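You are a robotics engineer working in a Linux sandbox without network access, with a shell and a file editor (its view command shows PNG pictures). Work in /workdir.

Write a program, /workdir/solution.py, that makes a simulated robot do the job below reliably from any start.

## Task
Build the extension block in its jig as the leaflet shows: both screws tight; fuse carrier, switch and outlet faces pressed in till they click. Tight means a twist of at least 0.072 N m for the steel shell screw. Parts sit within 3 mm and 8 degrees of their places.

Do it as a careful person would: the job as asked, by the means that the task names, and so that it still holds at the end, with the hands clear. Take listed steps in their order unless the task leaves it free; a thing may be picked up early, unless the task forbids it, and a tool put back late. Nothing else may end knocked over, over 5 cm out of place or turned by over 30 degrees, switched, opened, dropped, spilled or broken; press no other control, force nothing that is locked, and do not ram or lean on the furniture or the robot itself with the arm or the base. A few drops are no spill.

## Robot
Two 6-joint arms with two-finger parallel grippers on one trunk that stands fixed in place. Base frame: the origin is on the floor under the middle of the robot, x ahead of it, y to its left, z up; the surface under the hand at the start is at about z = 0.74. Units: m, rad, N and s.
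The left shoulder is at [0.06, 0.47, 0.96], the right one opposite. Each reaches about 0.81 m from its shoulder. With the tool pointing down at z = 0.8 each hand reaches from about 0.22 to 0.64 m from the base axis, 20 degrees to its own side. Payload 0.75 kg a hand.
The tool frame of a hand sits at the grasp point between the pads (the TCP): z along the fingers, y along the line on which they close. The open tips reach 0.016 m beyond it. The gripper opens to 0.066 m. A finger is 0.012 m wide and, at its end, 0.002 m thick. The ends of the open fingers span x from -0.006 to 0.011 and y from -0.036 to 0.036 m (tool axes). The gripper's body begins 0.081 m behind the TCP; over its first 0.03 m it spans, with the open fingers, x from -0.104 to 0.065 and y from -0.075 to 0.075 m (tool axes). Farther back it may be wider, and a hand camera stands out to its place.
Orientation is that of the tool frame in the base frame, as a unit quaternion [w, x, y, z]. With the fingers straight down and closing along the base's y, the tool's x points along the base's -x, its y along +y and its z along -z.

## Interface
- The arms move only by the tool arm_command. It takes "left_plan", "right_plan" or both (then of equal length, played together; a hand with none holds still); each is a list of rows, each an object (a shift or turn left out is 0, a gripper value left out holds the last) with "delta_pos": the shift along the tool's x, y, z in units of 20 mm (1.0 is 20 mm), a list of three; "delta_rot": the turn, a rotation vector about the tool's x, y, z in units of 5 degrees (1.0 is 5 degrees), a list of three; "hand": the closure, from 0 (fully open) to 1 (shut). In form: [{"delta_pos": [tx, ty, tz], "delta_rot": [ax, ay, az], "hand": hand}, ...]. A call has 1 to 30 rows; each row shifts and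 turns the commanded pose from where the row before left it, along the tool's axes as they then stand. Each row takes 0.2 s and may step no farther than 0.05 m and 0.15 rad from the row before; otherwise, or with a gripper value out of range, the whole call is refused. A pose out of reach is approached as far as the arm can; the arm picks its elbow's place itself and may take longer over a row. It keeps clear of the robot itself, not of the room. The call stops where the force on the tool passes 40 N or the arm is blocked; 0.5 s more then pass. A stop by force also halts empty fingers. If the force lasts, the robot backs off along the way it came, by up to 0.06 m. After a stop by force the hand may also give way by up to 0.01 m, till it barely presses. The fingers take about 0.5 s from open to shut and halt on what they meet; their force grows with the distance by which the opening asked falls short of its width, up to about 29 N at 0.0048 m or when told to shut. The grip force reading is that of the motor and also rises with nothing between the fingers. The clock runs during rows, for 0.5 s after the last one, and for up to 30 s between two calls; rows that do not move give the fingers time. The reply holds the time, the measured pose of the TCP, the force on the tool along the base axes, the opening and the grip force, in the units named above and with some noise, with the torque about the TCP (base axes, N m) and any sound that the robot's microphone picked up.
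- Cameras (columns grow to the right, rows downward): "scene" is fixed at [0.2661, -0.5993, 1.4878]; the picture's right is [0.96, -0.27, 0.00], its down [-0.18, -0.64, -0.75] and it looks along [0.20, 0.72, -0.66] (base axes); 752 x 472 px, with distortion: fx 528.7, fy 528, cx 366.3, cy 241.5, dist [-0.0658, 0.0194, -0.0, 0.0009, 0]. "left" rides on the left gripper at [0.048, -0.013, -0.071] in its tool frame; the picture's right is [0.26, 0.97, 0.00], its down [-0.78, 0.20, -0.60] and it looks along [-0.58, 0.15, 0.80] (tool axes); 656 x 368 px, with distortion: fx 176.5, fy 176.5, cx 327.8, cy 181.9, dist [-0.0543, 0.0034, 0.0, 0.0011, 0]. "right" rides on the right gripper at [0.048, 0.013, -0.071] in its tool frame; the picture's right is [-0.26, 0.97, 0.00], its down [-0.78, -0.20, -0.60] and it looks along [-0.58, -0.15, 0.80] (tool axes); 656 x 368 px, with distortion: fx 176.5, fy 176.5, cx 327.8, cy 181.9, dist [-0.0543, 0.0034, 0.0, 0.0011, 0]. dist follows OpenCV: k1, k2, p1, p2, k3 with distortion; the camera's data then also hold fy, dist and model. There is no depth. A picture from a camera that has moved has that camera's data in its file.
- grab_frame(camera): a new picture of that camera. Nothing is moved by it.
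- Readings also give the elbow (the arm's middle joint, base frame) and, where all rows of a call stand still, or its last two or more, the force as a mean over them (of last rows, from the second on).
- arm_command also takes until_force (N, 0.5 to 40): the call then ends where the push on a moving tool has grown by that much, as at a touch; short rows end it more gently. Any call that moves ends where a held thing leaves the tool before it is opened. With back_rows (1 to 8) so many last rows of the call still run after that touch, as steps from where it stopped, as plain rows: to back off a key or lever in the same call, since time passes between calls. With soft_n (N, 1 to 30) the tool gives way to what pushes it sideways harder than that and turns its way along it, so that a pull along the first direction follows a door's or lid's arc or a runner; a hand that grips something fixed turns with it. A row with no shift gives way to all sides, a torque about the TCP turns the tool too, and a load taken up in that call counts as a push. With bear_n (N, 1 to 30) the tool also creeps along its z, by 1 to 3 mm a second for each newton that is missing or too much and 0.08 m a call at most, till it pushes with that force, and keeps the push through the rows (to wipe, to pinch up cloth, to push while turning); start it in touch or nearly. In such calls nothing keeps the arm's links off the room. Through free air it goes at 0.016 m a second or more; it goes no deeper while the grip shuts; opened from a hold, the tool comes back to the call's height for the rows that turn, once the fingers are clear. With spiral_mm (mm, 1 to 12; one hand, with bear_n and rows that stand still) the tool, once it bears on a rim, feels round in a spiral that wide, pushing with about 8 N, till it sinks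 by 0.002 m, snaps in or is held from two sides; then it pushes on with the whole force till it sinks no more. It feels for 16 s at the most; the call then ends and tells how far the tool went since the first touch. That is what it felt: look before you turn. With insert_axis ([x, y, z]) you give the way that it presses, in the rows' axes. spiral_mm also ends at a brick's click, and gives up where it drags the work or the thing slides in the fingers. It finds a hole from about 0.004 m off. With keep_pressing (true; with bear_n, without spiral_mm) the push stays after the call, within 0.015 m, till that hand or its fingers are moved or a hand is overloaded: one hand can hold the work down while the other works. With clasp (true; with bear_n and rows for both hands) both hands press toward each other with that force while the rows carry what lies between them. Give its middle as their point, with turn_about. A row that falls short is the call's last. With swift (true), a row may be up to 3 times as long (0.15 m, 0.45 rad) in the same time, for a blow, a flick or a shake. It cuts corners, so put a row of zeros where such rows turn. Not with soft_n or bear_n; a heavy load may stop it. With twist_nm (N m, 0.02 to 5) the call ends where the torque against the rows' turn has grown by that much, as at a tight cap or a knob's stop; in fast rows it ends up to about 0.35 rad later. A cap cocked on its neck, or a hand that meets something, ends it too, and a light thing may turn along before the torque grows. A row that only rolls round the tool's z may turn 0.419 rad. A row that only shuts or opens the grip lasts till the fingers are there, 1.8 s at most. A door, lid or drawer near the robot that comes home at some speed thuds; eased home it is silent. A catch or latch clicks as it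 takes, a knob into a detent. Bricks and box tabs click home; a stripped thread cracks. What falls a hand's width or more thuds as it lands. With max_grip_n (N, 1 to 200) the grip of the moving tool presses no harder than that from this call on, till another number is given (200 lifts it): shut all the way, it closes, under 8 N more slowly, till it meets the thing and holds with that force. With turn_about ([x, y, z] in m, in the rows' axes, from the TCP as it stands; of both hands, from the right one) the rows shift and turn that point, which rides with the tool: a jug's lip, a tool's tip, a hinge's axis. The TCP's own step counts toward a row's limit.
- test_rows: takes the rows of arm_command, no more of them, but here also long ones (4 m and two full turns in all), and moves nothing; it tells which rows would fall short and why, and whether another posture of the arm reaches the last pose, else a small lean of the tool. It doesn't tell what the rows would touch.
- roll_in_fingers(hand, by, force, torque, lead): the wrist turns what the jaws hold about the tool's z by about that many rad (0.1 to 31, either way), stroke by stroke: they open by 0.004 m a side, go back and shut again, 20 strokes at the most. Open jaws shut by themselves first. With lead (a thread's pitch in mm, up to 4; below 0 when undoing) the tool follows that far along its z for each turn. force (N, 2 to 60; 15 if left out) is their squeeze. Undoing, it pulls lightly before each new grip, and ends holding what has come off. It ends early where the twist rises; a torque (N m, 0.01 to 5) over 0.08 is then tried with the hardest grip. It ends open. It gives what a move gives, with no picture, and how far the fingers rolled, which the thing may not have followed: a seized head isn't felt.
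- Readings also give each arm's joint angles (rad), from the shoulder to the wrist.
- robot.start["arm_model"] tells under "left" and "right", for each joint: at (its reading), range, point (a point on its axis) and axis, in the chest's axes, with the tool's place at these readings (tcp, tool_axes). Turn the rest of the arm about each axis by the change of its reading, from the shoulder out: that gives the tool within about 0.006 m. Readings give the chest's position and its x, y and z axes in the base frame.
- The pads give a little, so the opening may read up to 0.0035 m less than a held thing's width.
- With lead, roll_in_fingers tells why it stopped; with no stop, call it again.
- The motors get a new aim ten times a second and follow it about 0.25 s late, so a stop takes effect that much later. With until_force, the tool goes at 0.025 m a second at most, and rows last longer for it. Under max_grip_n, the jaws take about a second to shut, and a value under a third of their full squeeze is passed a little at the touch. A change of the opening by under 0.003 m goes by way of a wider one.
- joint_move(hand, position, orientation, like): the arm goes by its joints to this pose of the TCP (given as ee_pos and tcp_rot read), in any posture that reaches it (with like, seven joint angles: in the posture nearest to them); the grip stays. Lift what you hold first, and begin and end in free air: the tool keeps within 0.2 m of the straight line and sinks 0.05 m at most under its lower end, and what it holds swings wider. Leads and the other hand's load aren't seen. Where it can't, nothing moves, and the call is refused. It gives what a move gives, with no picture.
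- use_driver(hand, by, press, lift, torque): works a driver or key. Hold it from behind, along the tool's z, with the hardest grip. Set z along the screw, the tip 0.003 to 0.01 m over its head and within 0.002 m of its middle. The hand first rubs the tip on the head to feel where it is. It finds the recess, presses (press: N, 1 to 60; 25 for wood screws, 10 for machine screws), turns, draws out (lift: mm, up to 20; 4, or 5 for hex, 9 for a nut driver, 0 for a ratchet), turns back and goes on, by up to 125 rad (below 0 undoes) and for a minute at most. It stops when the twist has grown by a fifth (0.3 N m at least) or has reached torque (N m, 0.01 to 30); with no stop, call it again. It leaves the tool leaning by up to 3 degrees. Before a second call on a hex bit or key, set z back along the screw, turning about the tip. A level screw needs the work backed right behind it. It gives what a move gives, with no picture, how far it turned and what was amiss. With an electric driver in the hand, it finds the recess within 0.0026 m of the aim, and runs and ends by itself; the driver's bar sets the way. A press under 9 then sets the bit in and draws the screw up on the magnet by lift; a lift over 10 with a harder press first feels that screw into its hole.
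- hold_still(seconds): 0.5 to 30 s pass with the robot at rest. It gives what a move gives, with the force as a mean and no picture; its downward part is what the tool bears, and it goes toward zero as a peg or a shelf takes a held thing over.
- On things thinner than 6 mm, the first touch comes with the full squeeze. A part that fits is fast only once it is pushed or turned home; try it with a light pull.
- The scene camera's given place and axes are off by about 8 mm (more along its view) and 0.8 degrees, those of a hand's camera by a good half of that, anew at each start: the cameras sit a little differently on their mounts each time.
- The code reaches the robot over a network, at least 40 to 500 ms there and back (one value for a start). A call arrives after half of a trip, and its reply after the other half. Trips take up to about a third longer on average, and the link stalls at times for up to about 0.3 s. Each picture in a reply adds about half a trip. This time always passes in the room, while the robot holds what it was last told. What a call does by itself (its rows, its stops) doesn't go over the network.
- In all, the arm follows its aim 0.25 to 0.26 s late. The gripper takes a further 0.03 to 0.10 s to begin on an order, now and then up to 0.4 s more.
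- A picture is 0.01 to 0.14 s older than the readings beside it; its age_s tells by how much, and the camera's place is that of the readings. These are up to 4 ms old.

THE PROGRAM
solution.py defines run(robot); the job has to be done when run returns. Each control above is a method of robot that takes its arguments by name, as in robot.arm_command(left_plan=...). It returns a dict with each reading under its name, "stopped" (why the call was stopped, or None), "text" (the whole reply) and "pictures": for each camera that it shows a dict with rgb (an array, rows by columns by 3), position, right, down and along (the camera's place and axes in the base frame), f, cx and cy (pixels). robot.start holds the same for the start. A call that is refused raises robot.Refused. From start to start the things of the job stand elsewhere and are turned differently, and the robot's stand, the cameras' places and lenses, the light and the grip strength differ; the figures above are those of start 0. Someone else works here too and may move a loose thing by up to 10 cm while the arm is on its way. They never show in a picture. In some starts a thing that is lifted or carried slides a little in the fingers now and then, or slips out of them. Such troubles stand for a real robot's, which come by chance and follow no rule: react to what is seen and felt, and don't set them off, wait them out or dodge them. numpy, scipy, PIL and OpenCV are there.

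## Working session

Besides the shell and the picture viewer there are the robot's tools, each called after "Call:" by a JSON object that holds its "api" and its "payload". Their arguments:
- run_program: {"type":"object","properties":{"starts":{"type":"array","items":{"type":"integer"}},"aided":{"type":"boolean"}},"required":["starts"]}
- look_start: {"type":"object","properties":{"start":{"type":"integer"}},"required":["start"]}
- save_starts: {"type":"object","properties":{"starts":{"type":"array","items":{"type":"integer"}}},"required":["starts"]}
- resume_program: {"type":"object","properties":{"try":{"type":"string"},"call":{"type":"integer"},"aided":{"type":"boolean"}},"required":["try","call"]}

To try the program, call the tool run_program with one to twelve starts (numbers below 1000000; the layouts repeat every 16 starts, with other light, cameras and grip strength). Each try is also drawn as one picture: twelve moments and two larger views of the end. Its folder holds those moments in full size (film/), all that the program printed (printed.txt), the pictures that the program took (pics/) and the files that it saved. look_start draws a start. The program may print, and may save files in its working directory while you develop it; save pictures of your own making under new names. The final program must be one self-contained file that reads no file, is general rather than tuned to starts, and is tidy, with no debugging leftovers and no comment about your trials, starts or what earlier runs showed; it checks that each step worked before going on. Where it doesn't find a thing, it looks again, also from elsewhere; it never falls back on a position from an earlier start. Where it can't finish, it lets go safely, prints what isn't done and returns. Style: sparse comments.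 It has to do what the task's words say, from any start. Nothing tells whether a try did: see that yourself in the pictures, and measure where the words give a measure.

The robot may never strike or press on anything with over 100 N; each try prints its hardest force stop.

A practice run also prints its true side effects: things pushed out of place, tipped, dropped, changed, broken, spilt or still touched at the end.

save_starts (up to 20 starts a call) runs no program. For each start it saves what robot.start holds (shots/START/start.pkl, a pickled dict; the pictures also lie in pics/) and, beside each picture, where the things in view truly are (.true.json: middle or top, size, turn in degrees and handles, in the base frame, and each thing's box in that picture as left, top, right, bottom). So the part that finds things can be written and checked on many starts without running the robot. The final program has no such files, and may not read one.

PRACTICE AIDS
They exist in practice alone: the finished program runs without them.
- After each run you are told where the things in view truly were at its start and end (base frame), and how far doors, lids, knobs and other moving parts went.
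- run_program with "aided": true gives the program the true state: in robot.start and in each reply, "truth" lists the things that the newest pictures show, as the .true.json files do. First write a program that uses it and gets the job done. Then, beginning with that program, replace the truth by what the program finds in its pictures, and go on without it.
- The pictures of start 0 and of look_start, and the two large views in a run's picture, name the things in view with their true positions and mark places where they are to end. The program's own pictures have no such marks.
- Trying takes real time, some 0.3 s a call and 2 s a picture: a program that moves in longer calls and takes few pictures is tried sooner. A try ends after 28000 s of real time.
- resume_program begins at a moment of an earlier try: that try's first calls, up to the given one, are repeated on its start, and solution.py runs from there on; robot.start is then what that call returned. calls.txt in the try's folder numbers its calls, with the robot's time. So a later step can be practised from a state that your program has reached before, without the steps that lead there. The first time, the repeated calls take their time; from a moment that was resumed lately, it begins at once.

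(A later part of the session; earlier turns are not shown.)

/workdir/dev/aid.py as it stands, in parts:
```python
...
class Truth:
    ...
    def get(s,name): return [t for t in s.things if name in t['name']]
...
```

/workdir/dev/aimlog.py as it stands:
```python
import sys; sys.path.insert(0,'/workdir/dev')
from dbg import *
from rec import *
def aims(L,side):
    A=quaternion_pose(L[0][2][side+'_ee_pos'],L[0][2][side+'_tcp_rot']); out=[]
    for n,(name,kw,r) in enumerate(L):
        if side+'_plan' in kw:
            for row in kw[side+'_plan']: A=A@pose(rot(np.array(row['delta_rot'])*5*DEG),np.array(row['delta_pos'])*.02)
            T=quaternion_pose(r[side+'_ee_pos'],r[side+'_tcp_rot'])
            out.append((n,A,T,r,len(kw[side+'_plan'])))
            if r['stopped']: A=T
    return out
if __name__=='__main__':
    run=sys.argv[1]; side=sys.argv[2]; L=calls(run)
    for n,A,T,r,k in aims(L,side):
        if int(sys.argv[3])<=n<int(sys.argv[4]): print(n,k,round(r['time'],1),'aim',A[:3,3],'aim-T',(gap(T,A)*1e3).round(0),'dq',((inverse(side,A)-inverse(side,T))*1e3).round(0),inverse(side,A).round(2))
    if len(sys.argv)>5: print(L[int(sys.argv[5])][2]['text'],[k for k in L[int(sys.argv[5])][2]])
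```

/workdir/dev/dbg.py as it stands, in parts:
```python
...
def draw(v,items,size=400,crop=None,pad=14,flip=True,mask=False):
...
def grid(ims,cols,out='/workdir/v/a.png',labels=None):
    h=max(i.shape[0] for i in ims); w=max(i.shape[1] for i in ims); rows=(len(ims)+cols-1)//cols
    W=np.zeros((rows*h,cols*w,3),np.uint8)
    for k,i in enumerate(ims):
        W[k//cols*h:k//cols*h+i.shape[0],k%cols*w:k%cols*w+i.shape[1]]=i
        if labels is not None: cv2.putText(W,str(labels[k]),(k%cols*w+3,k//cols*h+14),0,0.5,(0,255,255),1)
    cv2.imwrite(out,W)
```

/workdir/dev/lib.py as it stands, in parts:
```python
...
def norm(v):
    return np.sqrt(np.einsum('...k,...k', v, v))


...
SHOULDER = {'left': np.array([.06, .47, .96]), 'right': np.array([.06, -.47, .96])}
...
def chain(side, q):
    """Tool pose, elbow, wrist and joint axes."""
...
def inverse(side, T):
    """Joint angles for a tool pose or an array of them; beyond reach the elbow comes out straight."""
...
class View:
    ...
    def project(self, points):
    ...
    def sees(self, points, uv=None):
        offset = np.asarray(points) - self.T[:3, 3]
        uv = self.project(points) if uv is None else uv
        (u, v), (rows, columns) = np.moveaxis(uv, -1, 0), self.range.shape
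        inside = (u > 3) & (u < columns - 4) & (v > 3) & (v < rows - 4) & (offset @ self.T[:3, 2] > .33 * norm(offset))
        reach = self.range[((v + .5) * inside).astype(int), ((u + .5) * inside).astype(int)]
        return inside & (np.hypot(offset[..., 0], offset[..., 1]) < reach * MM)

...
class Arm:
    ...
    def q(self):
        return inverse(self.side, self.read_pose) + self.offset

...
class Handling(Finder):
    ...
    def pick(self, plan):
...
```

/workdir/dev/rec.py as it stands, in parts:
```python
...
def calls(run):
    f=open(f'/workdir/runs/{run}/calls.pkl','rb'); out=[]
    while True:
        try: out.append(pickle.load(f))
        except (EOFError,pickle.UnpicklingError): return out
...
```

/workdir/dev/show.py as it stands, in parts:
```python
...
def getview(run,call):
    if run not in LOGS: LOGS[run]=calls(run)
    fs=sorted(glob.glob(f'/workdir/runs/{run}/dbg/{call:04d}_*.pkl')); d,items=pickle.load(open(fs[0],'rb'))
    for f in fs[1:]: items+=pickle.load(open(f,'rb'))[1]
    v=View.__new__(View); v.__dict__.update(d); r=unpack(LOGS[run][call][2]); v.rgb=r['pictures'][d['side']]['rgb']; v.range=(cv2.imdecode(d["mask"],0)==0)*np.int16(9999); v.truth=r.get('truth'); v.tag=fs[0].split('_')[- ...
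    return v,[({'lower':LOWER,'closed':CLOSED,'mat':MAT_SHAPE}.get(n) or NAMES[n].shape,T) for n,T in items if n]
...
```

```bash
cd /workdir/dev; cat > /tmp/t.py <<'E'
import sys; sys.path.insert(0,'/workdir/dev')
from aimlog import *
for s in(2,13,8,6,5,12,15):
    L=calls(f'011_start{s}')
    for side in SHOULDER:
        A=aims(L,side); shown=0; prev=False
        for i,(n,a,T,r,k) in enumerate(A):
            d=(inverse(side,a)-inverse(side,T))*1e3; bad=np.abs(d).max()>48
            if bad and not prev and shown<2:
                shown+=1
                for n,a,T,r,k in A[max(i-1,0):i+2]:
                    print(s,side,n,k,f"{r['time']-L[n-1][2].get('time',0):.1f}s",'aim',a[:3,3],'dq',((inverse(side,a)-inverse(side,T))*1e3).round(0),'q',inverse(side,a).round(2),np.round(r[side+'_joint angles'],2),r['stopped'] or '',[t for t in r['text'].split('\n') if ':' not in t[:30]])
            prev=bad
E
python3 /tmp/t.py | cut -c1-250
```

```text
2 left 192 12 502.5s aim [0.631 0.368 0.834] dq [  4. -23.  35.  15. -26.  -2.] q [-0.21  1.03  0.65  0.08  1.5  -2.2 ] [ 0.21  1.05  0.    0.61 -0.07  1.52  2.2 ]  ["left joints allow a turn about the tool's z of: [5.236, -0.873]"]
2 left 194 11 505.5s aim [0.629 0.393 0.843] dq [  6. -49.  40.  12. -17.  -2.] q [-0.02  0.99  0.73 -0.35  1.48 -2.68] [0.02 1.04 0.   0.68 0.36 1.5  2.67]  ["left joints allow a turn about the tool's z of: [5.585, -0.349]"]
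2 left 196 30 512.7s aim [0.632 0.35  0.86 ] dq [ -1. -42.  28.  11. -11.   4.] q [-0.21  0.85  0.91 -0.    1.26 -0.11] [0.2  0.89 0.   0.88 0.01 1.27 0.11]  ["left joints allow a turn about the tool's z of: [3.142, -2.967]"]
2 left 287 30 756.9s aim [0.266 0.163 0.821] dq [ -8. -17.  13. -13.  -7.  17.] q [-1.26  0.25  2.33  1.28  0.57  0.54] [ 1.25  0.27  0.    2.31 -1.29  0.58 -0.52]  ["left joints allow a turn about the tool's z of: [2.443, -3.491]"]
2 left 288 3 1.0s aim [0.251 0.171 0.817] dq [-17. -28.  41.   9. -21. 103.] q [-1.28  0.23  2.4   1.36  0.53  0.7 ] [ 1.26  0.26  0.    2.35 -1.35  0.55 -0.59]  ["left hand out of reach, approached as far as the arm can: row 2 (row 2: the arm would 
2 left 290 27 764.8s aim [0.263 0.47  1.092] dq [-140.   69. -125.   71.   29.  -38.] q [ 0.02 -0.5   1.94 -0.02  1.72 -0.01] [-0.16 -0.57  0.    2.06  0.09  1.69 -0.03]  ["left joints allow a turn about the tool's z of: [2.967, -2.967]"]
2 right 221 2 1.1s aim [ 0.307 -0.034  0.816] dq [ 1.  3. 19. -4. -9. -5.] q [ 1.03  0.72  1.31  0.07  1.17 -1.32] [ 1.03  0.72  0.    1.29  0.07  1.18 -1.32]  ["right joints allow a turn about the tool's z of: [4.363, -1.745]"]
2 right 223 9 586.7s aim [ 0.274 -0.004  0.793] dq [ 23.  10.  21. -49. -15.  35.] q [ 1.35  0.75  1.46 -0.69  0.99 -0.74] [ 1.33  0.74  0.    1.44 -0.64  1.   -0.78]  ["right hand out of reach, approached as far as the arm can: row 8 (row 8: the arm
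2 right 225 30 593.9s aim [ 0.312 -0.054  0.815] dq [ 16.  -3.  17. -27. -29.  26.] q [ 1.16  0.79  1.23 -0.33  1.37  1.36] [ 1.14  0.79  0.    1.21 -0.3   1.4   1.33]  ["right joints allow a turn about the tool's z of: [1.571, -4.363]"]
2 right 252 10 654.5s aim [ 0.613 -0.14   0.854] dq [ 13. -26.  22. -19. -45. -15.] q [ 0.51  0.87  0.95  0.12  0.89 -1.7 ] [ 0.5   0.9   0.    0.92  0.14  0.94 -1.69]  ["right joints allow a turn about the tool's z of: [4.712, -1.222]"]
2 right 254 21 659.9s aim [ 0.481 -0.074  0.84 ] dq [ 25. -28.  58. -37. -47.  18.] q [ 0.83  0.91  0.87 -0.21  1.32 -2.56] [ 0.8   0.94  0.    0.81 -0.18  1.37 -2.58]  ["right joints allow a turn about the tool's z of: [5.585, -0.349]"]
2 right 256 30 667.0s aim [ 0.377 -0.051  0.863] dq [ 30. -42.  44. -36. -34.  20.] q [ 1.01  0.74  1.11 -0.24  1.35  1.61] [ 0.98  0.78  0.    1.06 -0.2   1.39  1.59]  ["right joints allow a turn about the tool's z of: [1.396, -4.538]"]
13 left 246 22 5.2s aim [0.327 0.191 0.821] dq [  0. -17.  17.   5. -12.   4.] q [-0.7   0.39  1.9  -0.26  0.92  1.01] [ 0.7   0.41  0.    1.88  0.26  0.93 -1.01]  ["left joints allow a turn about the tool's z of: [1.92, -4.014]"]
13 left 249 22 4.9s aim [0.217 0.243 0.778] dq [ -24.  183.   19.  291.  -26. -353.] q [-1.31  0.24  2.63  1.62  0.49  0.61] [ 1.29  0.06  0.    2.61 -1.33  0.51 -0.96]  ["left hand out of reach, approached as far as the arm can: row 20 (row 20: the 
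13 left 251 28 598.1s aim [0.274 0.471 1.092] dq [ -21.  -13.  119.   26. -100.  -32.] q [-0.01 -0.5   1.94  0.02  1.66 -0.03] [-0.01 -0.49  0.    1.82  0.01  1.76  0.  ]  ["left joints allow a turn about the tool's z of: [2.967, -2.967]"]
13 right 58 12 186.6s aim [ 0.282 -0.083  0.797] dq [  9. -11.   8.  -2.  -0.   6.] q [ 1.25  0.51  1.89 -0.76  0.69 -1.65] [ 1.24  0.52  0.    1.88 -0.76  0.7  -1.66]  ["right joints allow a turn about the tool's z of: [4.712, -1.396]"]
13 right 60 30 187.9s aim [ 0.352 -0.086  0.815] dq [-140.  209. -504.  287.  526. 2206.] q [ 1.1   0.72  1.38 -0.48  1.24  0.58] [ 1.24  0.52  0.    1.88 -0.76  0.71 -1.62]  ["right hand out of reach, approached as far as the arm can: row 1 (row 1: 
13 right 61 18 0.9s aim [ 0.366 -0.091  0.835] dq [-235.  342. -842.  475.  889. 3722.] q [ 1.01  0.86  1.04 -0.29  1.6   2.1 ] [ 1.24  0.52  0.    1.88 -0.76  0.71 -1.62]  ["right hand out of reach, approached as far as the arm can: row 1 (row 1: th
8 right 203 30 6.8s aim [ 0.313 -0.134  1.105] dq [  3.   8. -14.   3.  -2. -19.] q [ 1.23 -0.12  1.78 -0.79  1.1  -1.89] [ 1.23 -0.13  0.    1.8  -0.8   1.1  -1.87]  ["right joints allow a turn about the tool's z of: [4.887, -1.047]"]
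8 right 204 12 2.4s aim [ 0.319 -0.152  0.781] dq [   9.  125.   95. -161.  -63.  251.] q [ 1.23  0.54  2.21 -1.66  0.77 -0.56] [ 1.22  0.41  0.    2.12 -1.5   0.83 -0.81]  ["right hand out of reach, approached as far as the arm can: row 9 (row 9: th
8 right 206 4 539.8s aim [ 0.344 -0.145  0.764] dq [   1.  139.   59. -164.  -51.  246.] q [ 1.17  0.62  2.14 -1.73  0.75 -0.53] [ 1.17  0.48  0.    2.08 -1.57  0.8  -0.78]  ["right joints allow a turn about the tool's z of: [3.84, -2.269]"]
6 right 387 6 2.0s aim [ 0.548 -0.234  0.815] dq [ -1. -37.  20. -12. -11.  -1.] q [ 0.51  0.92  0.93 -0.18  1.41 -0.72] [ 0.52  0.96  0.    0.91 -0.16  1.42 -0.72]  ["right joints allow a turn about the tool's z of: [3.665, -2.269]"]
6 right 388 30 7.4s aim [ 0.504 -0.102  0.931] dq [  7. -57.  53. -12. -26.   4.] q [ 0.8   0.9   0.61 -0.32  1.63 -1.51] [ 0.8   0.96  0.    0.54 -0.31  1.66 -1.52]  ["right joints allow a turn about the tool's z of: [4.538, -1.396]"]
6 right 389 16 3.9s aim [ 0.415 -0.109  0.824] dq [ -7. -29.  26.  -4. -15. -11.] q [ 0.86  0.64  1.43 -0.2   1.   -2.26] [ 0.87  0.67  0.    1.4  -0.2   1.02 -2.25]  ["right joints allow a turn about the tool's z of: [5.236, -0.698]"]
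5 left 677 4 1.7s aim [0.305 0.038 0.786] dq [ -1. -20.  32. -21. -12.  23.] q [-1.04  0.72  1.42 -0.05  1.    0.57] [ 1.03  0.74  0.    1.39  0.03  1.01 -0.55]  ["left joints allow a turn about the tool's z of: [2.443, -3.491]"]
5 left 678 7 2.3s aim [0.308 0.033 0.841] dq [ -1. -50.  36. -25. -16.  26.] q [-1.04  0.62  1.39 -0.05  1.09  0.57] [ 1.03  0.68  0.    1.35  0.03  1.11 -0.55]  ["left joints allow a turn about the tool's z of: [2.443, -3.491]"]
5 left 679 17 4.8s aim [0.27  0.467 1.09 ] dq [ 17.  21. -26.   9.  22.  23.] q [ 0.01 -0.51  1.95 -0.03  1.67  0.02] [ 0.01 -0.52  0.    1.97  0.04  1.65  0.  ]  ["left joints allow a turn about the tool's z of: [2.967, -2.967]"]
5 left 685 9 1678.3s aim [0.322 0.018 0.836] dq [ -8. -22.  35. -15. -11.  22.] q [-0.96  0.76  1.17 -0.24  1.28  1.53] [ 0.95  0.78  0.    1.13  0.23  1.29 -1.51]  ["left joints allow a turn about the tool's z of: [1.396, -4.538]"]
5 left 687 20 1683.9s aim [0.323 0.031 0.839] dq [ -8. -49.  47. -14. -23.   5.] q [-1.11  0.71  1.25  0.22  1.24 -0.61] [ 1.1   0.76  0.    1.2  -0.23  1.26  0.62]  ["left joints allow a turn about the tool's z of: [3.665, -2.443]"]
5 left 689 26 1692.8s aim [0.337 0.088 0.812] dq [  8. -26.  23. -19.  15.  20.] q [-0.71  0.53  1.86 -0.99  0.72 -1.17] [0.72 0.56 0.   1.84 0.98 0.7  1.19]  ["left joints allow a turn about the tool's z of: [4.189, -1.745]"]
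5 right 399 3 1.4s aim [ 0.427 -0.132  0.774] dq [ 47. -10.  13.   8.  21.  14.] q [ 0.75  0.8   1.31 -0.03  1.12  2.32] [ 0.71  0.81  0.    1.29 -0.03  1.09  2.31]  ["right joints allow a turn about the tool's z of: [0.698, -5.236]"]
5 right 401 3 1.4s aim [ 0.418 -0.131  0.774] dq [ 50. -13.  20.  10.  15.  15.] q [ 0.77  0.78  1.34 -0.02  1.1   2.33] [ 0.72  0.8   0.    1.32 -0.03  1.08  2.32]  ["right joints allow a turn about the tool's z of: [0.698, -5.236]"]
5 right 403 3 1.4s aim [ 0.408 -0.13   0.773] dq [ 51. -10.  16.  11.  13.  11.] q [ 0.78  0.76  1.38 -0.02  1.08  2.34] [ 0.73  0.78  0.    1.36 -0.03  1.07  2.33]  ["right joints allow a turn about the tool's z of: [0.698, -5.411]"]
5 right 1044 3 1.5s aim [ 0.482 -0.163  0.775] dq [-47.   3. -17. -24.  -0.  -6.] q [ 0.65  0.85  1.2  -0.07  1.14  2.3 ] [ 0.7   0.85  0.    1.21 -0.04  1.14  2.3 ]  ["right joints allow a turn about the tool's z of: [0.698, -5.236]"]
5 right 1046 3 1.4s aim [ 0.491 -0.164  0.775] dq [-48.   2. -14. -27.  -2.  -4.] q [ 0.64  0.87  1.16 -0.07  1.16  2.29] [ 0.69  0.87  0.    1.17 -0.04  1.16  2.29]  ["right joints allow a turn about the tool's z of: [0.698, -5.236]"]
5 right 1048 3 1.5s aim [ 0.499 -0.166  0.775] dq [-49.   1. -12. -29.   0.  -2.] q [ 0.63  0.89  1.11 -0.07  1.18  2.28] [ 0.68  0.89  0.    1.13 -0.04  1.18  2.28]  ["right joints allow a turn about the tool's z of: [0.698, -5.236]"]
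12 right 145 19 454.6s aim [ 0.627 -0.153  0.928] dq [  4. -17. -23.  14.   6.   6.] q [ 0.58  0.86  0.73 -0.24  1.13 -0.81] [ 0.57  0.88  0.    0.74 -0.26  1.13 -0.82]  ["right joints allow a turn about the tool's z of: [3.84, -2.269]"]
12 right 147 8 457.4s aim [ 0.439 -0.044  0.885] dq [  4.  17. -69.  24.  28.   4.] q [ 0.77  0.96  0.61  0.2   1.63 -0.82] [ 0.77  0.95  0.    0.68  0.17  1.6  -0.83]  ["right joints allow a turn about the tool's z of: [3.84, -2.094]"]
12 right 149 27 464.0s aim [ 0.48  -0.021  0.912] dq [  4. -24. -37.  22.  14.  -0.] q [ 0.82  0.9   0.66 -0.02  1.37  2.58] [ 0.82  0.92  0.    0.7  -0.04  1.35  2.57]  ["right joints allow a turn about the tool's z of: [0.349, -5.585]"]
```

```bash
cd /workdir/dev; cat > /tmp/t.py <<'E'
import sys; sys.path.insert(0,'/workdir/dev')
from aimlog import *
import collections,re
seen=collections.Counter()
for run in sorted(glob.glob('/workdir/runs/0*/calls.pkl')):
    run=run.split('/')[-2]
    if int(run[:3])<7: continue
    L=calls(run)
    for side in SHOULDER:
        first=True
        for n,a,T,r,k in aims(L,side):
            m=[t for t in r['text'].split('\n') if 'out of reach' in t]
            if m and first:
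                first=False; q=inverse(side,T); _,e,w,_=chain(side,q)
                print(run,side,n,k,'q',q.round(2),'tcp',T[:3,3],'wrist',w,'elbow',e,'tool x',T[:3,0].round(1),m[0][60:330],r['stopped'])
            if m: seen[re.sub(r'[\d.]+','#',m[0][m[0].index('('):])[:150]]+=1
for k,v in seen.most_common(8): print(v,k)
E
python3 /tmp/t.py
```

```text
010_start5 left 380 4 q [-1.    0.21  2.44  1.13  0.45  1.12] tcp [0.297 0.248 0.801] wrist [0.202 0.249 0.977] elbow [0.125 0.368 1.241] tool x [ 0.9 -0.   0.5] w 3 (row 3: the arm would meet the robot's body; short by 0.008 m and 0.0 rad) None
011_start13 left 249 22 q [-1.29  0.06  2.61  1.33  0.51  0.96] tcp [0.227 0.237 0.823] wrist [0.12  0.266 0.989] elbow [0.082 0.396 1.256] tool x [ 0.8 -0.3  0.6] w 20 (row 20: the arm would meet the robot's body; short by 0.013 m and 0.0 rad) None
011_start13 right 60 30 q [ 1.24  0.52  1.88 -0.76  0.71 -1.62] tcp [ 0.286 -0.086  0.796] wrist [ 0.191 -0.088  0.971] elbow [ 0.125 -0.281  1.191] tool x [0.8 0.3 0.5] ow 1 (row 1: the arm would meet the robot's body; short by 0.005 m and 0.052 rad) None
011_start2 left 288 3 q [-1.27  0.26  2.36  1.35  0.55  0.59] tcp [0.263 0.166 0.818] wrist [0.146 0.198 0.976] elbow [0.1   0.342 1.235] tool x [0.8 0.1 0.6] w 2 (row 2: the arm would meet the robot's body; short by 0.008 m and 0.122 rad) None
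011_start2 right 223 9 q [ 1.33  0.74  1.44 -0.64  1.01 -0.78] tcp [ 0.28  -0.005  0.8  ] wrist [0.179 0.008 0.972] elbow [ 0.119 -0.232  1.142] tool x [ 0.7 -0.6  0.4] ow 8 (row 8: the arm would meet the robot's body; short by 0.005 m and 0.035 rad) None
011_start8 right 204 12 q [ 1.22  0.41  2.12 -1.5   0.83 -0.81] tcp [ 0.341 -0.129  0.849] wrist [ 0.179 -0.143  0.965] elbow [ 0.12  -0.305  1.211] tool x [0.6 0.1 0.8] ow 9 (row 9: the arm would meet the robot's body; short by 0.027 m and 0.017 rad) None
82 (row #: joint # at its end (# is at the shoulder); short by # m and # rad)
36 (row #: the arm would meet the robot's body; short by # m and # rad)
18 (row #: the arm is stretched; short by # m and # rad)
12 (row #: joint #, # at its end (# is at the shoulder); short by # m and # rad)
```

```bash
cd /workdir; grep -n "spiral" dev/exp*.py src_old_010/*.py | cut -c1-260; for r in runs/00[89]_* runs/010_*; do f=$r/log.txt; [ -f $f ] && echo $r $(grep -c -i -E "spiral|felt" $f); done; grep -h -i -E "spiral|felt" runs/00[789]_*/log.txt runs/010_*/log.txt | cut -c1-260 | head -20; cat dev/exp4.py | cut -c1-240 | head -70
```

```text
dev/exp4.py:46:    def spiral(self,part,plan,seat):
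dev/exp4.py:49:        arm.send([arm.aim]*10,bear_n=8,spiral_mm=3,insert_axis=(-arm.T[2,:3]).tolist()); self.resync=True
dev/exp4.py:79:            if k%3==2 or name=='spiral': S=self.see(part,plan,'again')
dev/exp4.py:104:                trials=['peck','corner','corner','scrub','scrub','spiral'] if kind in(STRIP,SLEEVE) else ['peck','corner','scrub'] if kind in(SWITCH,FUSE) else []
runs/009_start1 0
runs/009_start10 0
runs/009_start3 0
runs/009_start5 0
runs/010_start14 3
runs/010_start2 3
runs/010_start4 3
runs/010_start5 3
[178 425s c53] TRIAL contact strip spiral [ 0.1 -0.9] OK pre [-0.9  1.3  7.7  2.4 -3.2  2.6] end [ 0.5  3.1 -2.2 15.5 -9.7  5.2] 6s
[240 535s c55] TRIAL contact strip spiral [-0.6 -0.5] OK pre [-0.   1.6  8.1  3.6 -3.6  6.5] end [  1.4   3.2  -0.4  16.7 -22.  -13.1] 21s
[422 869s c64] TRIAL cord sleeve spiral [-0.9  0.1] no pre [ 0.2 -1.3  5.9  1.8  0.2 -2.1] end [  3.9   0.2   2.4  20.7 -11.7 -14.2] 20s
[195 434s c59] TRIAL contact strip spiral [ 0.1 -0.9] OK pre [-0.8 -2.3  5.8 -8.8  0.3  7.1] end [  1.5  -1.3  -1.9  23.2 -30.6  -4.2] 20s
[258 534s c61] TRIAL contact strip spiral [-0.6 -0.5] OK pre [1.3 1.9 8.  3.7 0.2 1. ] end [  5.1   5.5   1.2  21.7 -12.7 -11. ] 20s
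[419 781s c69] TRIAL cord sleeve spiral [-0.9  0.1] OK pre [-0.4  1.1  4.9  5.2  3.4  0.9] end [-0.7  0.8  0.4 23.2 34.7  9. ] 20s
[178 429s c51] TRIAL contact strip spiral [ 0.1 -0.9] OK pre [-1.8 -2.   3.8 -7.7  2.9  4.7] end [  2.3  -2.9  -4.   12.3 -26.2  -6.9] 21s
[241 540s c54] TRIAL contact strip spiral [-0.6 -0.5] OK pre [ 2.   2.6  7.7 11.8 -7.7 -0.2] end [  1.7   2.9  -0.3   8.1 -17.  -18.1] 21s
[400 837s c62] TRIAL cord sleeve spiral [-0.9  0.1] no pre [ 2.2  0.3  4.6 -1.1 -2.9 -3.9] end [  1.3   1.1   4.4  14.6  15.6 -17.3] 20s
[186 446s c55] TRIAL contact strip spiral [ 0.1 -0.9] OK pre [-0.3  0.1 10.4 -3.6 -1.1 -3.6] end [  2.1   2.7  -7.1  21.  -21.8  -0.5] 21s
[250 557s c57] TRIAL contact strip spiral [-0.6 -0.5] no pre [ 0.7 -0.5  7.8 -3.6 -0.1 -1.7] end [  1.6  -0.2   4.7  14.7 -32.  -17.2] 21s
[436 968s c69] TRIAL cord sleeve spiral [-0.9  0.1] OK pre [  1.1 -18.7  11.  -29.7  14.    9. ] end [  0.5 -21.8 -26.6  -9.7  -9.7   8. ] 19s
from lib import *
#AID
RNG=np.random.default_rng(1)
class Lab(Board):
    def hover(self,part,plan,height=.008):
        arm=plan.arm; k=part.kind; T=shifted(self.jig@plan.goal,Z*(k.depth+height))@plan.G
        self.go(arm,arm.raised(inverse(arm.side,T),T[2,3]+.02),margin=.012); arm.move(T,step=.005)
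        return self.see(part,plan,'hover')
    def see(self,part,plan,tag):
        arm=plan.arm; view=arm.look(); plan.G=self.see_held(part,arm,view,plan.G)
        up=[p for p in self.parts if p.kind is UPPER and p.seat is not None]
        if up: sh=UPPER.shape; f=fit(sh,up[0].T,[masked(view,solids_of([p for p in self.parts if p is not up[0]]))],(1.5,1.5,.7,.3,.3,.4),(4,3,2,1.5)); J=f.T@inv(UPPER.seats[0])
        else: sh=LOWER; f=fit(LOWER,self.jig,[masked(view,solids_of(self.parts))],(1.5,1.5,.7,.3,.3,.4),(4,3,2,1.5),polar=True); J=f.T
        picture(view,[(part.kind.shape,part.T),(sh,f.T)],tag)
        note(tag,'shell',f.score,int(f.count),(gap(self.jig,J)*1e3).round(1),'part in seat',(gap(np.eye(4),inv(J@plan.goal)@part.T)*1e3).round(1))
        return J@plan.goal
    def where(self,plan,seat): return gap(np.eye(4),inv(seat)@plan.arm.T@inv(plan.G))*1e3
    def peck(self,part,plan,seat):
        arm,d=plan.arm,part.kind.depth; P=lambda z:shifted(seat,Z*z)@plan.G
        arm.move(P(d+.005),step=.002); arm.trim(); arm.move(P(d+.002),step=.0015); arm.trim(); self.pre=self.where(plan,seat)
        arm.move(P(max(d-.006,0)),step=.0015)
    def corner(self,part,plan,seat,tilt=7*DEG):
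        arm,k=plan.arm,part.kind; d=k.depth
        s=np.sign(apply(inv(seat),SHOULDER[arm.side])*[1,1,0]); half={STRIP:(48,1),SWITCH:(10,13),FUSE:(6,14),SLEEVE:(7,9),FACE:(12.5,16.5),SCREW:(1.5,1.5),UPPER:(94,25)}[k]
        if k is SLEEVE: s[0]=-1*np.sign(1)
        c=s*np.r_[half,0]*MM; turn=np.array([-s[1],s[0],0])*tilt; back=-s*.0018
        if k is STRIP: turn*=[1.7,.4,0]; back*=[0,.5,0]
        if k is UPPER: turn*=[-.8,0,0]; c*=[0,-1,0]; back*=[0,1,0]
        if k is SCREW: turn*=1.3; back*=.4
        P=lambda share,b,z:seat@nudged(np.eye(4),np.r_[back*b+Z*(d+z),turn*share],c)@plan.G
        F=seat[:3,:3]@(s*[k not in(STRIP,UPPER),1,0])*1.2
        arm.move(P(1,1,.007),step=.004); arm.trim(); arm.move(P(1,1,.002),step=.0015); arm.trim(); self.pre=gap(P(1,1,.002),arm.T)*1e3
        arm.move(P(1,1,-.0025),step=.0015); a=gap(P(1,0,0),arm.T)*1e3
        path=arm.line(P(1,0,-.003),step=.0008); arm.play(path+path[-1:],force=F); b=gap(P(1,0,0),arm.T)*1e3
        path=[inverse(arm.side,P(1-t,0,-.003-.001*t)) for t in np.linspace(.125,1,8)]; arm.play(path,force=F); c2=gap(P(0,0,0),arm.T)*1e3
        arm.move(P(0,0,-min(d,.007)),step=.001,force=F*.4); note('      corner',a[:3].round(1),b[:3].round(1),c2[:3].round(1))
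    def scrub(self,part,plan,seat):
        arm,d=plan.arm,part.kind.depth; P=lambda z:shifted(seat,Z*z)@plan.G
        arm.move(P(d+.005),step=.002); arm.trim(); arm.move(P(d+.002),step=.0015); arm.trim(); self.pre=self.where(plan,seat)
        arm.move(P(d-.003),step=.0015); q=arm.goal; rad=unit((arm.T[:3,3]-SHOULDER[arm.side])*[1,1,0]); tan=np.cross(Z,rad); tr=[]
        for f in (0,.4,-.4,.8,-.8,1.2,-1.2):
            w=self.where(plan,seat); tr.append(w[:3].round(1).tolist())
            if w[2]<d*1e3-1.8: break
            arm.play([q+np.array([0,0,0,0,a,0])*.012 for a in(.5,1,1,0,-1,-1,0,1,1,0,-1,-1,-.5,0)],force=tan*f)
        note('      scrub',*tr); arm.move(P(max(d-.006,0)),step=.0015)
    def spiral(self,part,plan,seat):
        arm,d=plan.arm,part.kind.depth; P=lambda z:shifted(seat,Z*z)@plan.G
        arm.move(P(d+.005),step=.002); arm.trim(); arm.move(P(d+.001),step=.0015); self.pre=self.where(plan,seat)
        arm.send([arm.aim]*10,bear_n=8,spiral_mm=3,insert_axis=(-arm.T[2,:3]).tolist()); self.resync=True
    def back_up(self,part,plan,seat):
        arm=plan.arm
        if getattr(self,'resync',0):
            self.resync=0
            for _ in range(8):
                if self.where(plan,seat)[2]>part.kind.depth*1e3+3: break
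                arm.send([shifted(arm.aim,Z*.004*k) for k in(1,2)])
            T=shifted(arm.read_pose,Z*.012); v=rotvec(T); arm.read(arm.robot.joint_move(hand=arm.side,position=T[:3,3].tolist(),orientation=np.r_[np.cos(norm(v)/2),unit(v)*np.sin(norm(v)/2)].tolist())); arm.aim=T; arm.goal=arm.q; arm.lag*=0
        else: arm.goal=arm.q; T=arm.T; arm.move(shifted(T,Z*(part.kind.depth+.008-self.where(plan,seat)[2]*MM)),step=.003)
    def trial(self,name,part,plan,seat,off):
        t=DEV.robot.now; aim=seat@at(*off); getattr(self,name)(part,plan,aim); w=self.where(plan,seat); ok=w[2]<part.kind.depth*1e3-2.7
        note('TRIAL',part.kind.name,name,np.round(off,1),'OK' if ok else 'no','pre',self.pre.round(1),'end',w.round(1),f'{DEV.robot.now-t:.0f}s'); return ok
    def seat_part(self,kind,seat,trials):
        loose=[p for p in self.parts if p.kind is kind and p.seat is None]
        plans=[(self.plan_seating(p,seat),p) for p in loose]; plan,part=min(plans,key=lambda e:e[0].cost if e[0] else 99)
        for _ in range(2):
            note('plan',kind.name,plan.cost if plan else None)
            if plan and plan.cost<3.5: break
            rest=self.plan_rest(part,seat=seat); note('  rest',rest.cost if rest else None)
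            if plan and (not rest or rest.cost>plan.cost*1.5): break
            self.set_down(part,self.pick(part,lambda:self.plan_rest(part,seat=seat),rest)); plan=self.plan_seating(part,seat)
```

```bash
cd /workdir; grep -h "TRIAL" runs/010_*/log.txt | awk '{for(i=1;i<=NF;i++) if($i~/^(peck|corner|scrub|spiral)$/){m=$i; k=$(i-1)}; ok=($0~/ OK /); n[k" "m]++; g[k" "m]+=ok} END{for(x in n) print x,g[x]"/"n[x]}' | sort; grep -h -E "TRIAL|seated|snap|pop|SEAT|final|done" runs/010_start4/log.txt | cut -c1-200 | head -60
```

```text
carrier corner 4/4
carrier peck 8/8
carrier scrub 3/4
face corner 1/4
face peck 2/6
face scrub 0/3
screw corner 0/2
screw peck 3/5
screw scrub 1/2
shell corner 0/2
shell peck 2/4
shell scrub 0/2
sleeve corner 0/14
sleeve peck 2/12
sleeve scrub 3/14
sleeve spiral 2/4
strip corner 8/17
strip peck 14/16
strip scrub 15/16
strip spiral 7/8
switch corner 5/5
switch peck 7/8
switch scrub 3/4
[147 363s c51] TRIAL contact strip peck [0. 0.] no pre [ 1.7  0.6  8.9 -0.1  1.  -4.6] end [ 2.   1.7  3.7  3.9 -8.5  5.4] 5s
[155 375s c51] TRIAL contact strip corner [0.  0.9] OK pre [-0.4  1.   0.5 -2.2 -1.7 -2.6] end [ 5.  -3.7  1.6 -6.  -3.  -6.4] 10s
[162 387s c51] TRIAL contact strip corner [-0.7  0.9] no pre [-0.   0.1  1.1 -1.3 -2.4  4.5] end [ 3.1  1.   5.6 -0.1 -6.2 -6.7] 10s
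[168 395s c51] TRIAL contact strip scrub [-0.4 -0.2] OK pre [ 0.  -0.3  8.5 -0.7 -1.4  4.4] end [-2.2  1.7  1.   7.1  2.8 -7.2] 6s
[174 406s c51] TRIAL contact strip scrub [ 0.7 -0.2] OK pre [ 0.6 -1.2  6.7 -2.2  0.1  4.2] end [ -0.3  -3.1  -0.8  -7.3  11.  -12.6] 10s
[178 429s c51] TRIAL contact strip spiral [ 0.1 -0.9] OK pre [-1.8 -2.   3.8 -7.7  2.9  4.7] end [  2.3  -2.9  -4.   12.3 -26.2  -6.9] 21s
[189 445s c52] TRIAL contact strip peck [0. 0.] OK pre [-0.8 -2.8  5.2 -7.1  0.1 -2.5] end [-0.1 -1.7  2.9 -3.2  1.8  0.7] 8s
[197 454s c52] done contact strip true [-37.   2.   9.] yaw 0 tilt 57 z [0.754, 0.767]
[211 478s c53] TRIAL contact strip peck [0. 0.] OK pre [-0.8 -1.5  7.8 -4.7  9.9 -6.4] end [-0.6  0.9  0.3  5.9 -5.1  1.2] 6s
[219 490s c53] TRIAL contact strip corner [0.5 0.1] no pre [-0.7  1.2 -1.1 -0.6  2.3  4. ] end [  5.2   1.1   4.6   8.9 -12.1  -3.7] 10s
[226 502s c54] TRIAL contact strip corner [-0.3  0.6] no pre [-0.1  1.  -0.5  4.3  0.4 -5.6] end [ 1.6  0.1  4.6  1.8 -5.3 -3.7] 9s
[232 510s c54] TRIAL contact strip scrub [-0.4 -0.1] OK pre [ 2.   0.9 11.9  1.2 -3.8  2.3] end [ -0.1   1.2   2.2   4.8 -12.1   4.4] 7s
[237 517s c54] TRIAL contact strip scrub [-0.7 -0.2] OK pre [-0.9 -0.6  7.5 -4.3  4.5  0.9] end [ 0.9  0.5  1.8  4.9 -9.2 -0. ] 6s
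[241 540s c54] TRIAL contact strip spiral [-0.6 -0.5] OK pre [ 2.   2.6  7.7 11.8 -7.7 -0.2] end [  1.7   2.9  -0.3   8.1 -17.  -18.1] 21s
[251 554s c54] TRIAL contact strip peck [0. 0.] OK pre [ 0.8 -2.2  6.3 -4.8 -3.6 -7.1] end [ 2.4 -1.7  3.   0.5 -0.2 -3.7] 7s
[259 563s c55] done contact strip true [-38. -17.   8.] yaw 0 tilt 59 z [0.754, 0.767]
[275 605s c56] TRIAL switch peck [0. 0.] OK pre [ 0.7 -0.9 10.  -4.4 -0.5 -2.4] end [ 0.1 -1.4  0.9 -2.2 -1.8  3.2] 6s
[283 618s c57] TRIAL switch corner [ 0.5 -0.4] OK pre [ 0.5 -1.3  0.8 -1.8 -3.6 -1.9] end [-2.5  1.1  2.4  8.9  9.3 -1.8] 10s
[288 626s c57] TRIAL switch scrub [-0.  1.] OK pre [ 0.9 -1.3  9.1 -8.3 -5.1 -1.3] end [-0.3  1.   0.8 -0.3 -0.9  3. ] 6s
[293 633s c57] TRIAL switch peck [0. 0.] OK pre [-1.5 -1.2  7.5  4.1  5.2  4.6] end [-1.9  1.4  4.1  6.3  6.6 -4.5] 5s
[305 648s c57] done switch true [59.  1. 21.] yaw -1 tilt 25 z [0.754, 0.792]
[319 679s c59] TRIAL fuse carrier peck [0. 0.] OK pre [ 1.   0.3  9.   2.4  6.7 -0.4] end [ 1.8 -0.6  2.7 -0.4 -4.7  0.9] 6s
[327 693s c59] TRIAL fuse carrier corner [0.9 0.4] OK pre [-1.8 -0.4  0.5  3.8  0.5  0.6] end [ 0.8  0.3 -0.1  1.6  2.  -0.5] 10s
[332 700s c59] TRIAL fuse carrier scrub [ 0.1 -0.4] OK pre [ 0.5  0.5  7.6  1.4 -3.6  2.2] end [-1.1 -1.8  0.4 -0.9 -0.8 -3.5] 5s
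[337 707s c59] TRIAL fuse carrier peck [0. 0.] OK pre [ 1.2  0.5 10.7  1.8 -2.   3.8] end [-1.  -0.1 -0.2 -2.2  4.9  0.9] 6s
[343 714s c59]    >> arm_command  heard: snap
[349 722s c60] done fuse carrier true [28. -0. 18.] yaw 180 tilt 0 z [0.755, 0.785]
[364 755s c61] TRIAL cord sleeve peck [0. 0.] no pre [ 0.1  1.   8.2  0.2  2.7 -4.9] end [-0.5 -0.1  1.9  4.3  4.2  1.1] 6s
[372 767s c61] TRIAL cord sleeve corner [-0.7  0.9] no pre [ 0.1 -1.8 -0.3 -2.3 -3.7 -1.8] end [-5.5 -0.2  5.4  2.   9.6  5.7] 10s
[379 778s c61] TRIAL cord sleeve corner [ 0.  -0.8] no pre [ 1.4 -0.2  2.2  0.5 -6.5 -1.6] end [ 0.1 -0.8  1.8 -4.   3.9 -0.9] 10s
[387 793s c61] TRIAL cord sleeve scrub [0.2 0.6] OK pre [ 0.3  1.5  6.4  4.5 -0.1 -3.8] end [-1.7 -0.3  0.4 -1.4  2.7  7.5] 13s
[396 814s c62] TRIAL cord sleeve scrub [0.2 0.8] OK pre [-0.1 -0.   8.2 -8.2  1.2 -4.2] end [-1.6  0.6  0.2  5.8  1.4  4.9] 20s
[400 837s c62] TRIAL cord sleeve spiral [-0.9  0.1] no pre [ 2.2  0.3  4.6 -1.1 -2.9 -3.9] end [  1.3   1.1   4.4  14.6  15.6 -17.3] 20s
[409 848s c62] TRIAL cord sleeve peck [0. 0.] OK pre [ 1.3  0.7  0.6 -3.5  1.4  1.9] end [ 1.2  0.8  0.3  0.8 -2.8  0.4] 6s
[417 858s c62] done cord sleeve true [106.  -1.  13.] yaw -2 tilt 0 z [0.755, 0.775]
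[428 884s c64]    >> arm_command  heard: snap
[432 888s c64] TRIAL upper shell peck [0. 0.] no pre [ 1.6 -1.5  7.2 -1.7 -3.   3. ] end [ 2.3  0.   7.1  7.8 -5.7 -2.7] 5s
[440 900s c65] TRIAL upper shell corner [0. 0.] no pre [-1.9 -1.6 -2.7  5.5  0.4 -8.8] end [ 4.8 -1.3  7.   9.8 -7.8 -3.6] 10s
[452 933s c65] TRIAL upper shell scrub [0. 0.] no pre [ 3.  -2.4  7.4 -1.6 -3.  -5.6] end [  3.5   1.5   7.2   8.6 -12.6  -2.5] 31s
[457 940s c65] TRIAL upper shell peck [0. 0.] no pre [ 2.8 -2.7  8.  -1.4 -7.1 -5.9] end [ 4.7 -0.8  8.1 -0.1 -8.5 -6. ] 6s
[464 951s c65] TRIAL upper shell corner [0. 0.] no pre [-1.5 -2.3 -1.5  1.1  5.  -3.6] end [ 4.6 -0.4  8.1  7.9 -7.6 -2.8] 9s
[476 983s c66] TRIAL upper shell scrub [0. 0.] no pre [ 2.7 -2.3  7.8 -2.1 -1.2 -4.8] end [  5.6   0.9   8.5   9.2 -23.4   3.6] 31s
[481 990s c66] TRIAL upper shell peck [0. 0.] OK pre [ 1.2 -5.7  2.9 -3.7  2.3 -6.9] end [ 3.6 -3.2  2.2 -5.2 -2.4 -6.2] 6s
[489 1000s c66] done upper shell true [ 0. -2. 58.] yaw 5 tilt 101 z [0.761, 0.858]
[527 1106s c110]    >> arm_command  heard: pop
[528 1111s c110]    >> arm_command  heard: pop
[533 1119s c110] TRIAL screw peck [0. 0.] no pre [ 2.6  0.9 19.2  5.9 -7.1  6. ] end [  3.3   1.5  18.5   9.3 -12.9  -6.4] 6s
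[541 1130s c110] TRIAL screw corner [0. 0.] no pre [ 0.3 -0.8  2.   0.2 -2.  -1.6] end [  5.    4.4  19.9  20.3 -20.7  -0.2] 10s
[553 1163s c111] TRIAL screw scrub [0. 0.] no pre [ 3.2 -0.7 20.7  4.7 -8.1 -6.6] end [ 4.  -0.2 18.3  1.6 -8.   0.4] 32s
[558 1170s c111] TRIAL screw peck [0. 0.] no pre [ 1.4 -4.5 16.9 -7.1  3.4 -7.6] end [ 3.6 -1.5 16.4  2.7  2.1 -5.3] 6s
[565 1182s c111] TRIAL screw corner [0. 0.] no pre [-4.6 -0.8 -1.6  6.7  7.5 -4.2] end [  6.3   0.8  15.6   9.9 -16.5 -13.5] 10s
[570 1189s c111] TRIAL screw scrub [0. 0.] OK pre [ 3.2 -0.8 18.1 -1.4 -2.4 -5.4] end [ 2.  -1.2 13.1 -1.3  0.6 -4.7] 6s
[590 1452s c112] done screw true [  34. -143.   10.] yaw 164 tilt 0 z [0.752, 0.772]
[639 1599s c151] TRIAL screw peck [0. 0.] OK pre [  0.8  -2.9  16.3 -11.1  -2.5   6.5] end [-0.8  2.8 10.1 11.6  0.4  2.6] 6s
[659 1642s c151] done screw true [-544. -101.    3.] yaw -13 tilt 81 z [0.748, 0.762]
[704 1738s c161] TRIAL outlet face peck [0. 0.] OK pre [ 0.5 -0.8  7.5  2.8 -5.  -4. ] end [-1.6 -0.6 -1.  -1.4  5.  -0.7] 6s
[716 1753s c161] done outlet face true [-470. -193.    6.] yaw -180 tilt 0 z [0.752, 0.764]
[760 1841s c171] TRIAL outlet face peck [0. 0.] OK pre [-2.8 -1.8  6.  -8.1 11.4  0.2] end [-0.6 -1.1 -1.5 -2.  -2.4  1.8] 6s
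[772 1856s c172] done outlet face true [-505. -195.    6.] yaw -180 tilt 0 z [0.752, 0.764]
```

```bash
cd /workdir/dev; grep -v -E "   look|stock|find screw" ../runs/011_start15/log.txt | awk -F'[[ ]' '$2>215 && $2<305' | awk '!/ slide/ || NR%3==0' | cut -c1-200;  python3 - <<'E'
from show import *
for s,calls_ in ((12,None),):
    fs=sorted(glob.glob(f'/workdir/runs/011_start{s}/dbg/*find*')); print([f[-13:-9] for f in fs])
E
python3 show.py -f 011_start12 39 41 43 011_start8 154 156 158
```

```text
[218 602s c118] set down outlet face [  15. -105.    0.] [ 0.6 -0.7 -0.1 -0.4 -0.5 -2.6] 1
[220 605s c118]    err [ 2.  1. -0.] tilt 0/0 yaw 90/90.0
[220 605s c118] pick outlet face right cost 0.13 0.0 tilt 0.01 q [ 0.959  0.674  1.604 -0.     0.863 -0.423]
[223 617s c119]   refit outlet face 1.34 0.69 0.84 [ 0.8 -0.4 -0.2 -1.7  1.2  6.3] err [ 1. -0. -1.] tilt 0/0 yaw 80/79.0
[226 622s c119]   at [  0.5   0.3   0.6  -2.7 -15.9  -0.5]
[227 624s c119]   width 38.2 [  0.3   0.1   0.2  -2.6 -15.9   5.1]
[232 638s c120]   held outlet face [0.72 0.68 0.6  0.24 0.61 0.54 0.33 0.3 ] [ 0.7 -0.   1.2 -2.7  1.2  2.1] tilt 0.94 0
[235 642s c120] set down outlet face [  75. -120.    0.] [ 0.6  2.   1.   3.1  0.7 -0.7] 0
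[237 646s c120]    err [-0.  1. -0.] tilt 0/0 yaw -90/-90.0
[245 665s c121] handle left 0.16 [-248.4    0.    17. ] 14.5 [ 1.  -1.   2.3 13.6 -8.6  0.9]
[252 681s c122] handle right 0.7 [188.993 -33.     17.636] 28.0 [-0.9 -0.6 -1.4 -2.6  5.9  6.4]
[254 684s c122]  slide [-4.2 -1.  -1.1] [-3.7 -0.5 -0.2] [[-4.6, -0.1, 0.0], [-4.6, -0.1, 0.0]] [[19.1, -4.3, -4.2], [18.5, 8.8, -3.9]] [None, None]
[260 692s c122]  slide [-3.9  0.7 -3.4] [-1.9  0.5 -0.3] [[-6.2, 0.0, 0.0], [-5.7, 0.0, 0.0]] [[17.6, -2.5, -1.4], [18.4, 8.2, -3.7]] [None, None]
[266 700s c123]  slide [-2.9  0.9 -3.6] [-0.8  0.2 -0.5] [[-7.4, 0.4, 0.0], [-6.4, 0.2, 0.0]] [[17.1, -2.2, -0.4], [17.6, 7.0, -3.9]] [None, None]
[272 708s c123]  slide [-2.4  0.7 -3.3] [-2.1 -0.4 -0.4] [[-8.8, 0.7, 0.0], [-7.1, 0.1, 0.0]] [[16.8, -2.7, 0.6], [17.2, 5.9, -2.5]] [None, None]
[278 716s c123]  slide [-2.5  0.9 -3.6] [-1.7 -0.9 -0.8] [[-10.3, 1.0, 0.0], [-7.9, -0.1, 0.0]] [[15.7, -2.5, 0.8], [13.7, 6.4, -2.4]] [None, None]
[284 724s c123]  slide [-2.5  0.5 -3.4] [ 0.5 -0.6 -1.1] [[-11.5, 1.3, 0.0], [-8.1, -0.4, 0.0]] [[17.6, -2.9, 1.8], [15.2, 7.3, -0.1]] [None, None]
[301 766s c126] jig 0.57 [ 1.3  1.4 -1.1 -3.8 -0.6 -3. ]
[301 766s c126] board [0.419 0.046 0.752] [0.417 0.048 0.753]
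[301 766s c126] CHECKPOINT upper shell 0
[301 766s c126] plan upper shell 2.69
[301 766s c127]   rest 4.17 2.23
[301 766s c127] pick upper shell left cost 2.69 2.62 tilt 7.5 q [ 0.227  0.31   2.358 -0.26   0.518 -1.116]
[304 781s c128]   refit upper shell 0.22 0.14 0.04 [  3.2  -0.8  -0.1   1.2  -0.3 -26.8] err [ 40.   1. 740.] tilt 0/0 yaw 89/87.0
[304 781s c128] TROUBLE the upper shell is not where it was
['0038', '0040', '0043', '0045', '0047', '0049', '0051', '0053', '0056', '0064', '0067', '0070', '0072', '0075', '0078', '0110', '0112', '0115', '0117', '0120', '0122', '0154', '0156', '0159', '0161', '0163', '0166']Traceback (most recent call last):
  File "/workdir/dev/show.py", line 15, in <module>
    v,items=getview(run,int(a)); ims.append(draw(v,[] if plain else items,size=740 if full else 490,crop=[0,0,656,368] if full else [230,20,430,230] if v.side=='left' else [226,20,426,230],flip=False)); lab.append(f'{a} {v.tag}')
            ~~~~~~~^^^^^^^^^^^^
  File "/workdir/dev/show.py", line 7, in getview
    fs=sorted(glob.glob(f'/workdir/runs/{run}/dbg/{call:04d}_*.pkl')); d,items=pickle.load(open(fs[0],'rb'))
                                                                                                ~~^^^
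IndexError: list index out of range
```

```bash
cd /workdir/dev; cat > crop.py <<'E'
"""crop.py RUN name-substring [maxdist] : crops around a true thing in all hand pictures of a run"""
from show import *
def crops(run,name,lo=0,hi=10**9,maxd=.2,half=.03,most=12,pick=None,size=250):
    out=[];lab=[]
    fs=sorted({int(f.split('/')[-1][:4]) for f in glob.glob(f'/workdir/runs/{run}/dbg/*.pkl')})
    for c in fs:
        if not lo<=c<hi: continue
        v,items=getview(run,c); J=[t for t in v.truth if t['name']=='lower block shell']
        for t in v.truth:
            if name in t['name'] and (pick is None or pick(t)):
                p=np.array(t['centre']); d=norm(p-v.T[:3,3])
                if d<maxd and v.sees(p[None])[0]:
                    u=v.project(p); r=int(176*half/d)+4; x0,y0=int(max(u[0]-r,0)),int(max(u[1]-r,0))
                    out.append(draw(v,[],size,[x0,y0,min(x0+2*r,656),min(y0+2*r,368)],flip=False)); lab.append(f"{run[9:]}:{c} d{d*1e3:.0f} t{t['tilt']}")
    k=np.linspace(0,len(out)-1,min(most,len(out))).astype(int)
    return [out[i] for i in k],[lab[i] for i in k]
E
python3 - <<'E'
from crop import *
I=[];Lb=[]
for run in('011_start12','011_start8','011_start6'):
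    a,b=crops(run,'mains switch',most=6,size=230); I+=a;Lb+=b
grid(I,6,labels=Lb)
E
```

```text
(no output)
```

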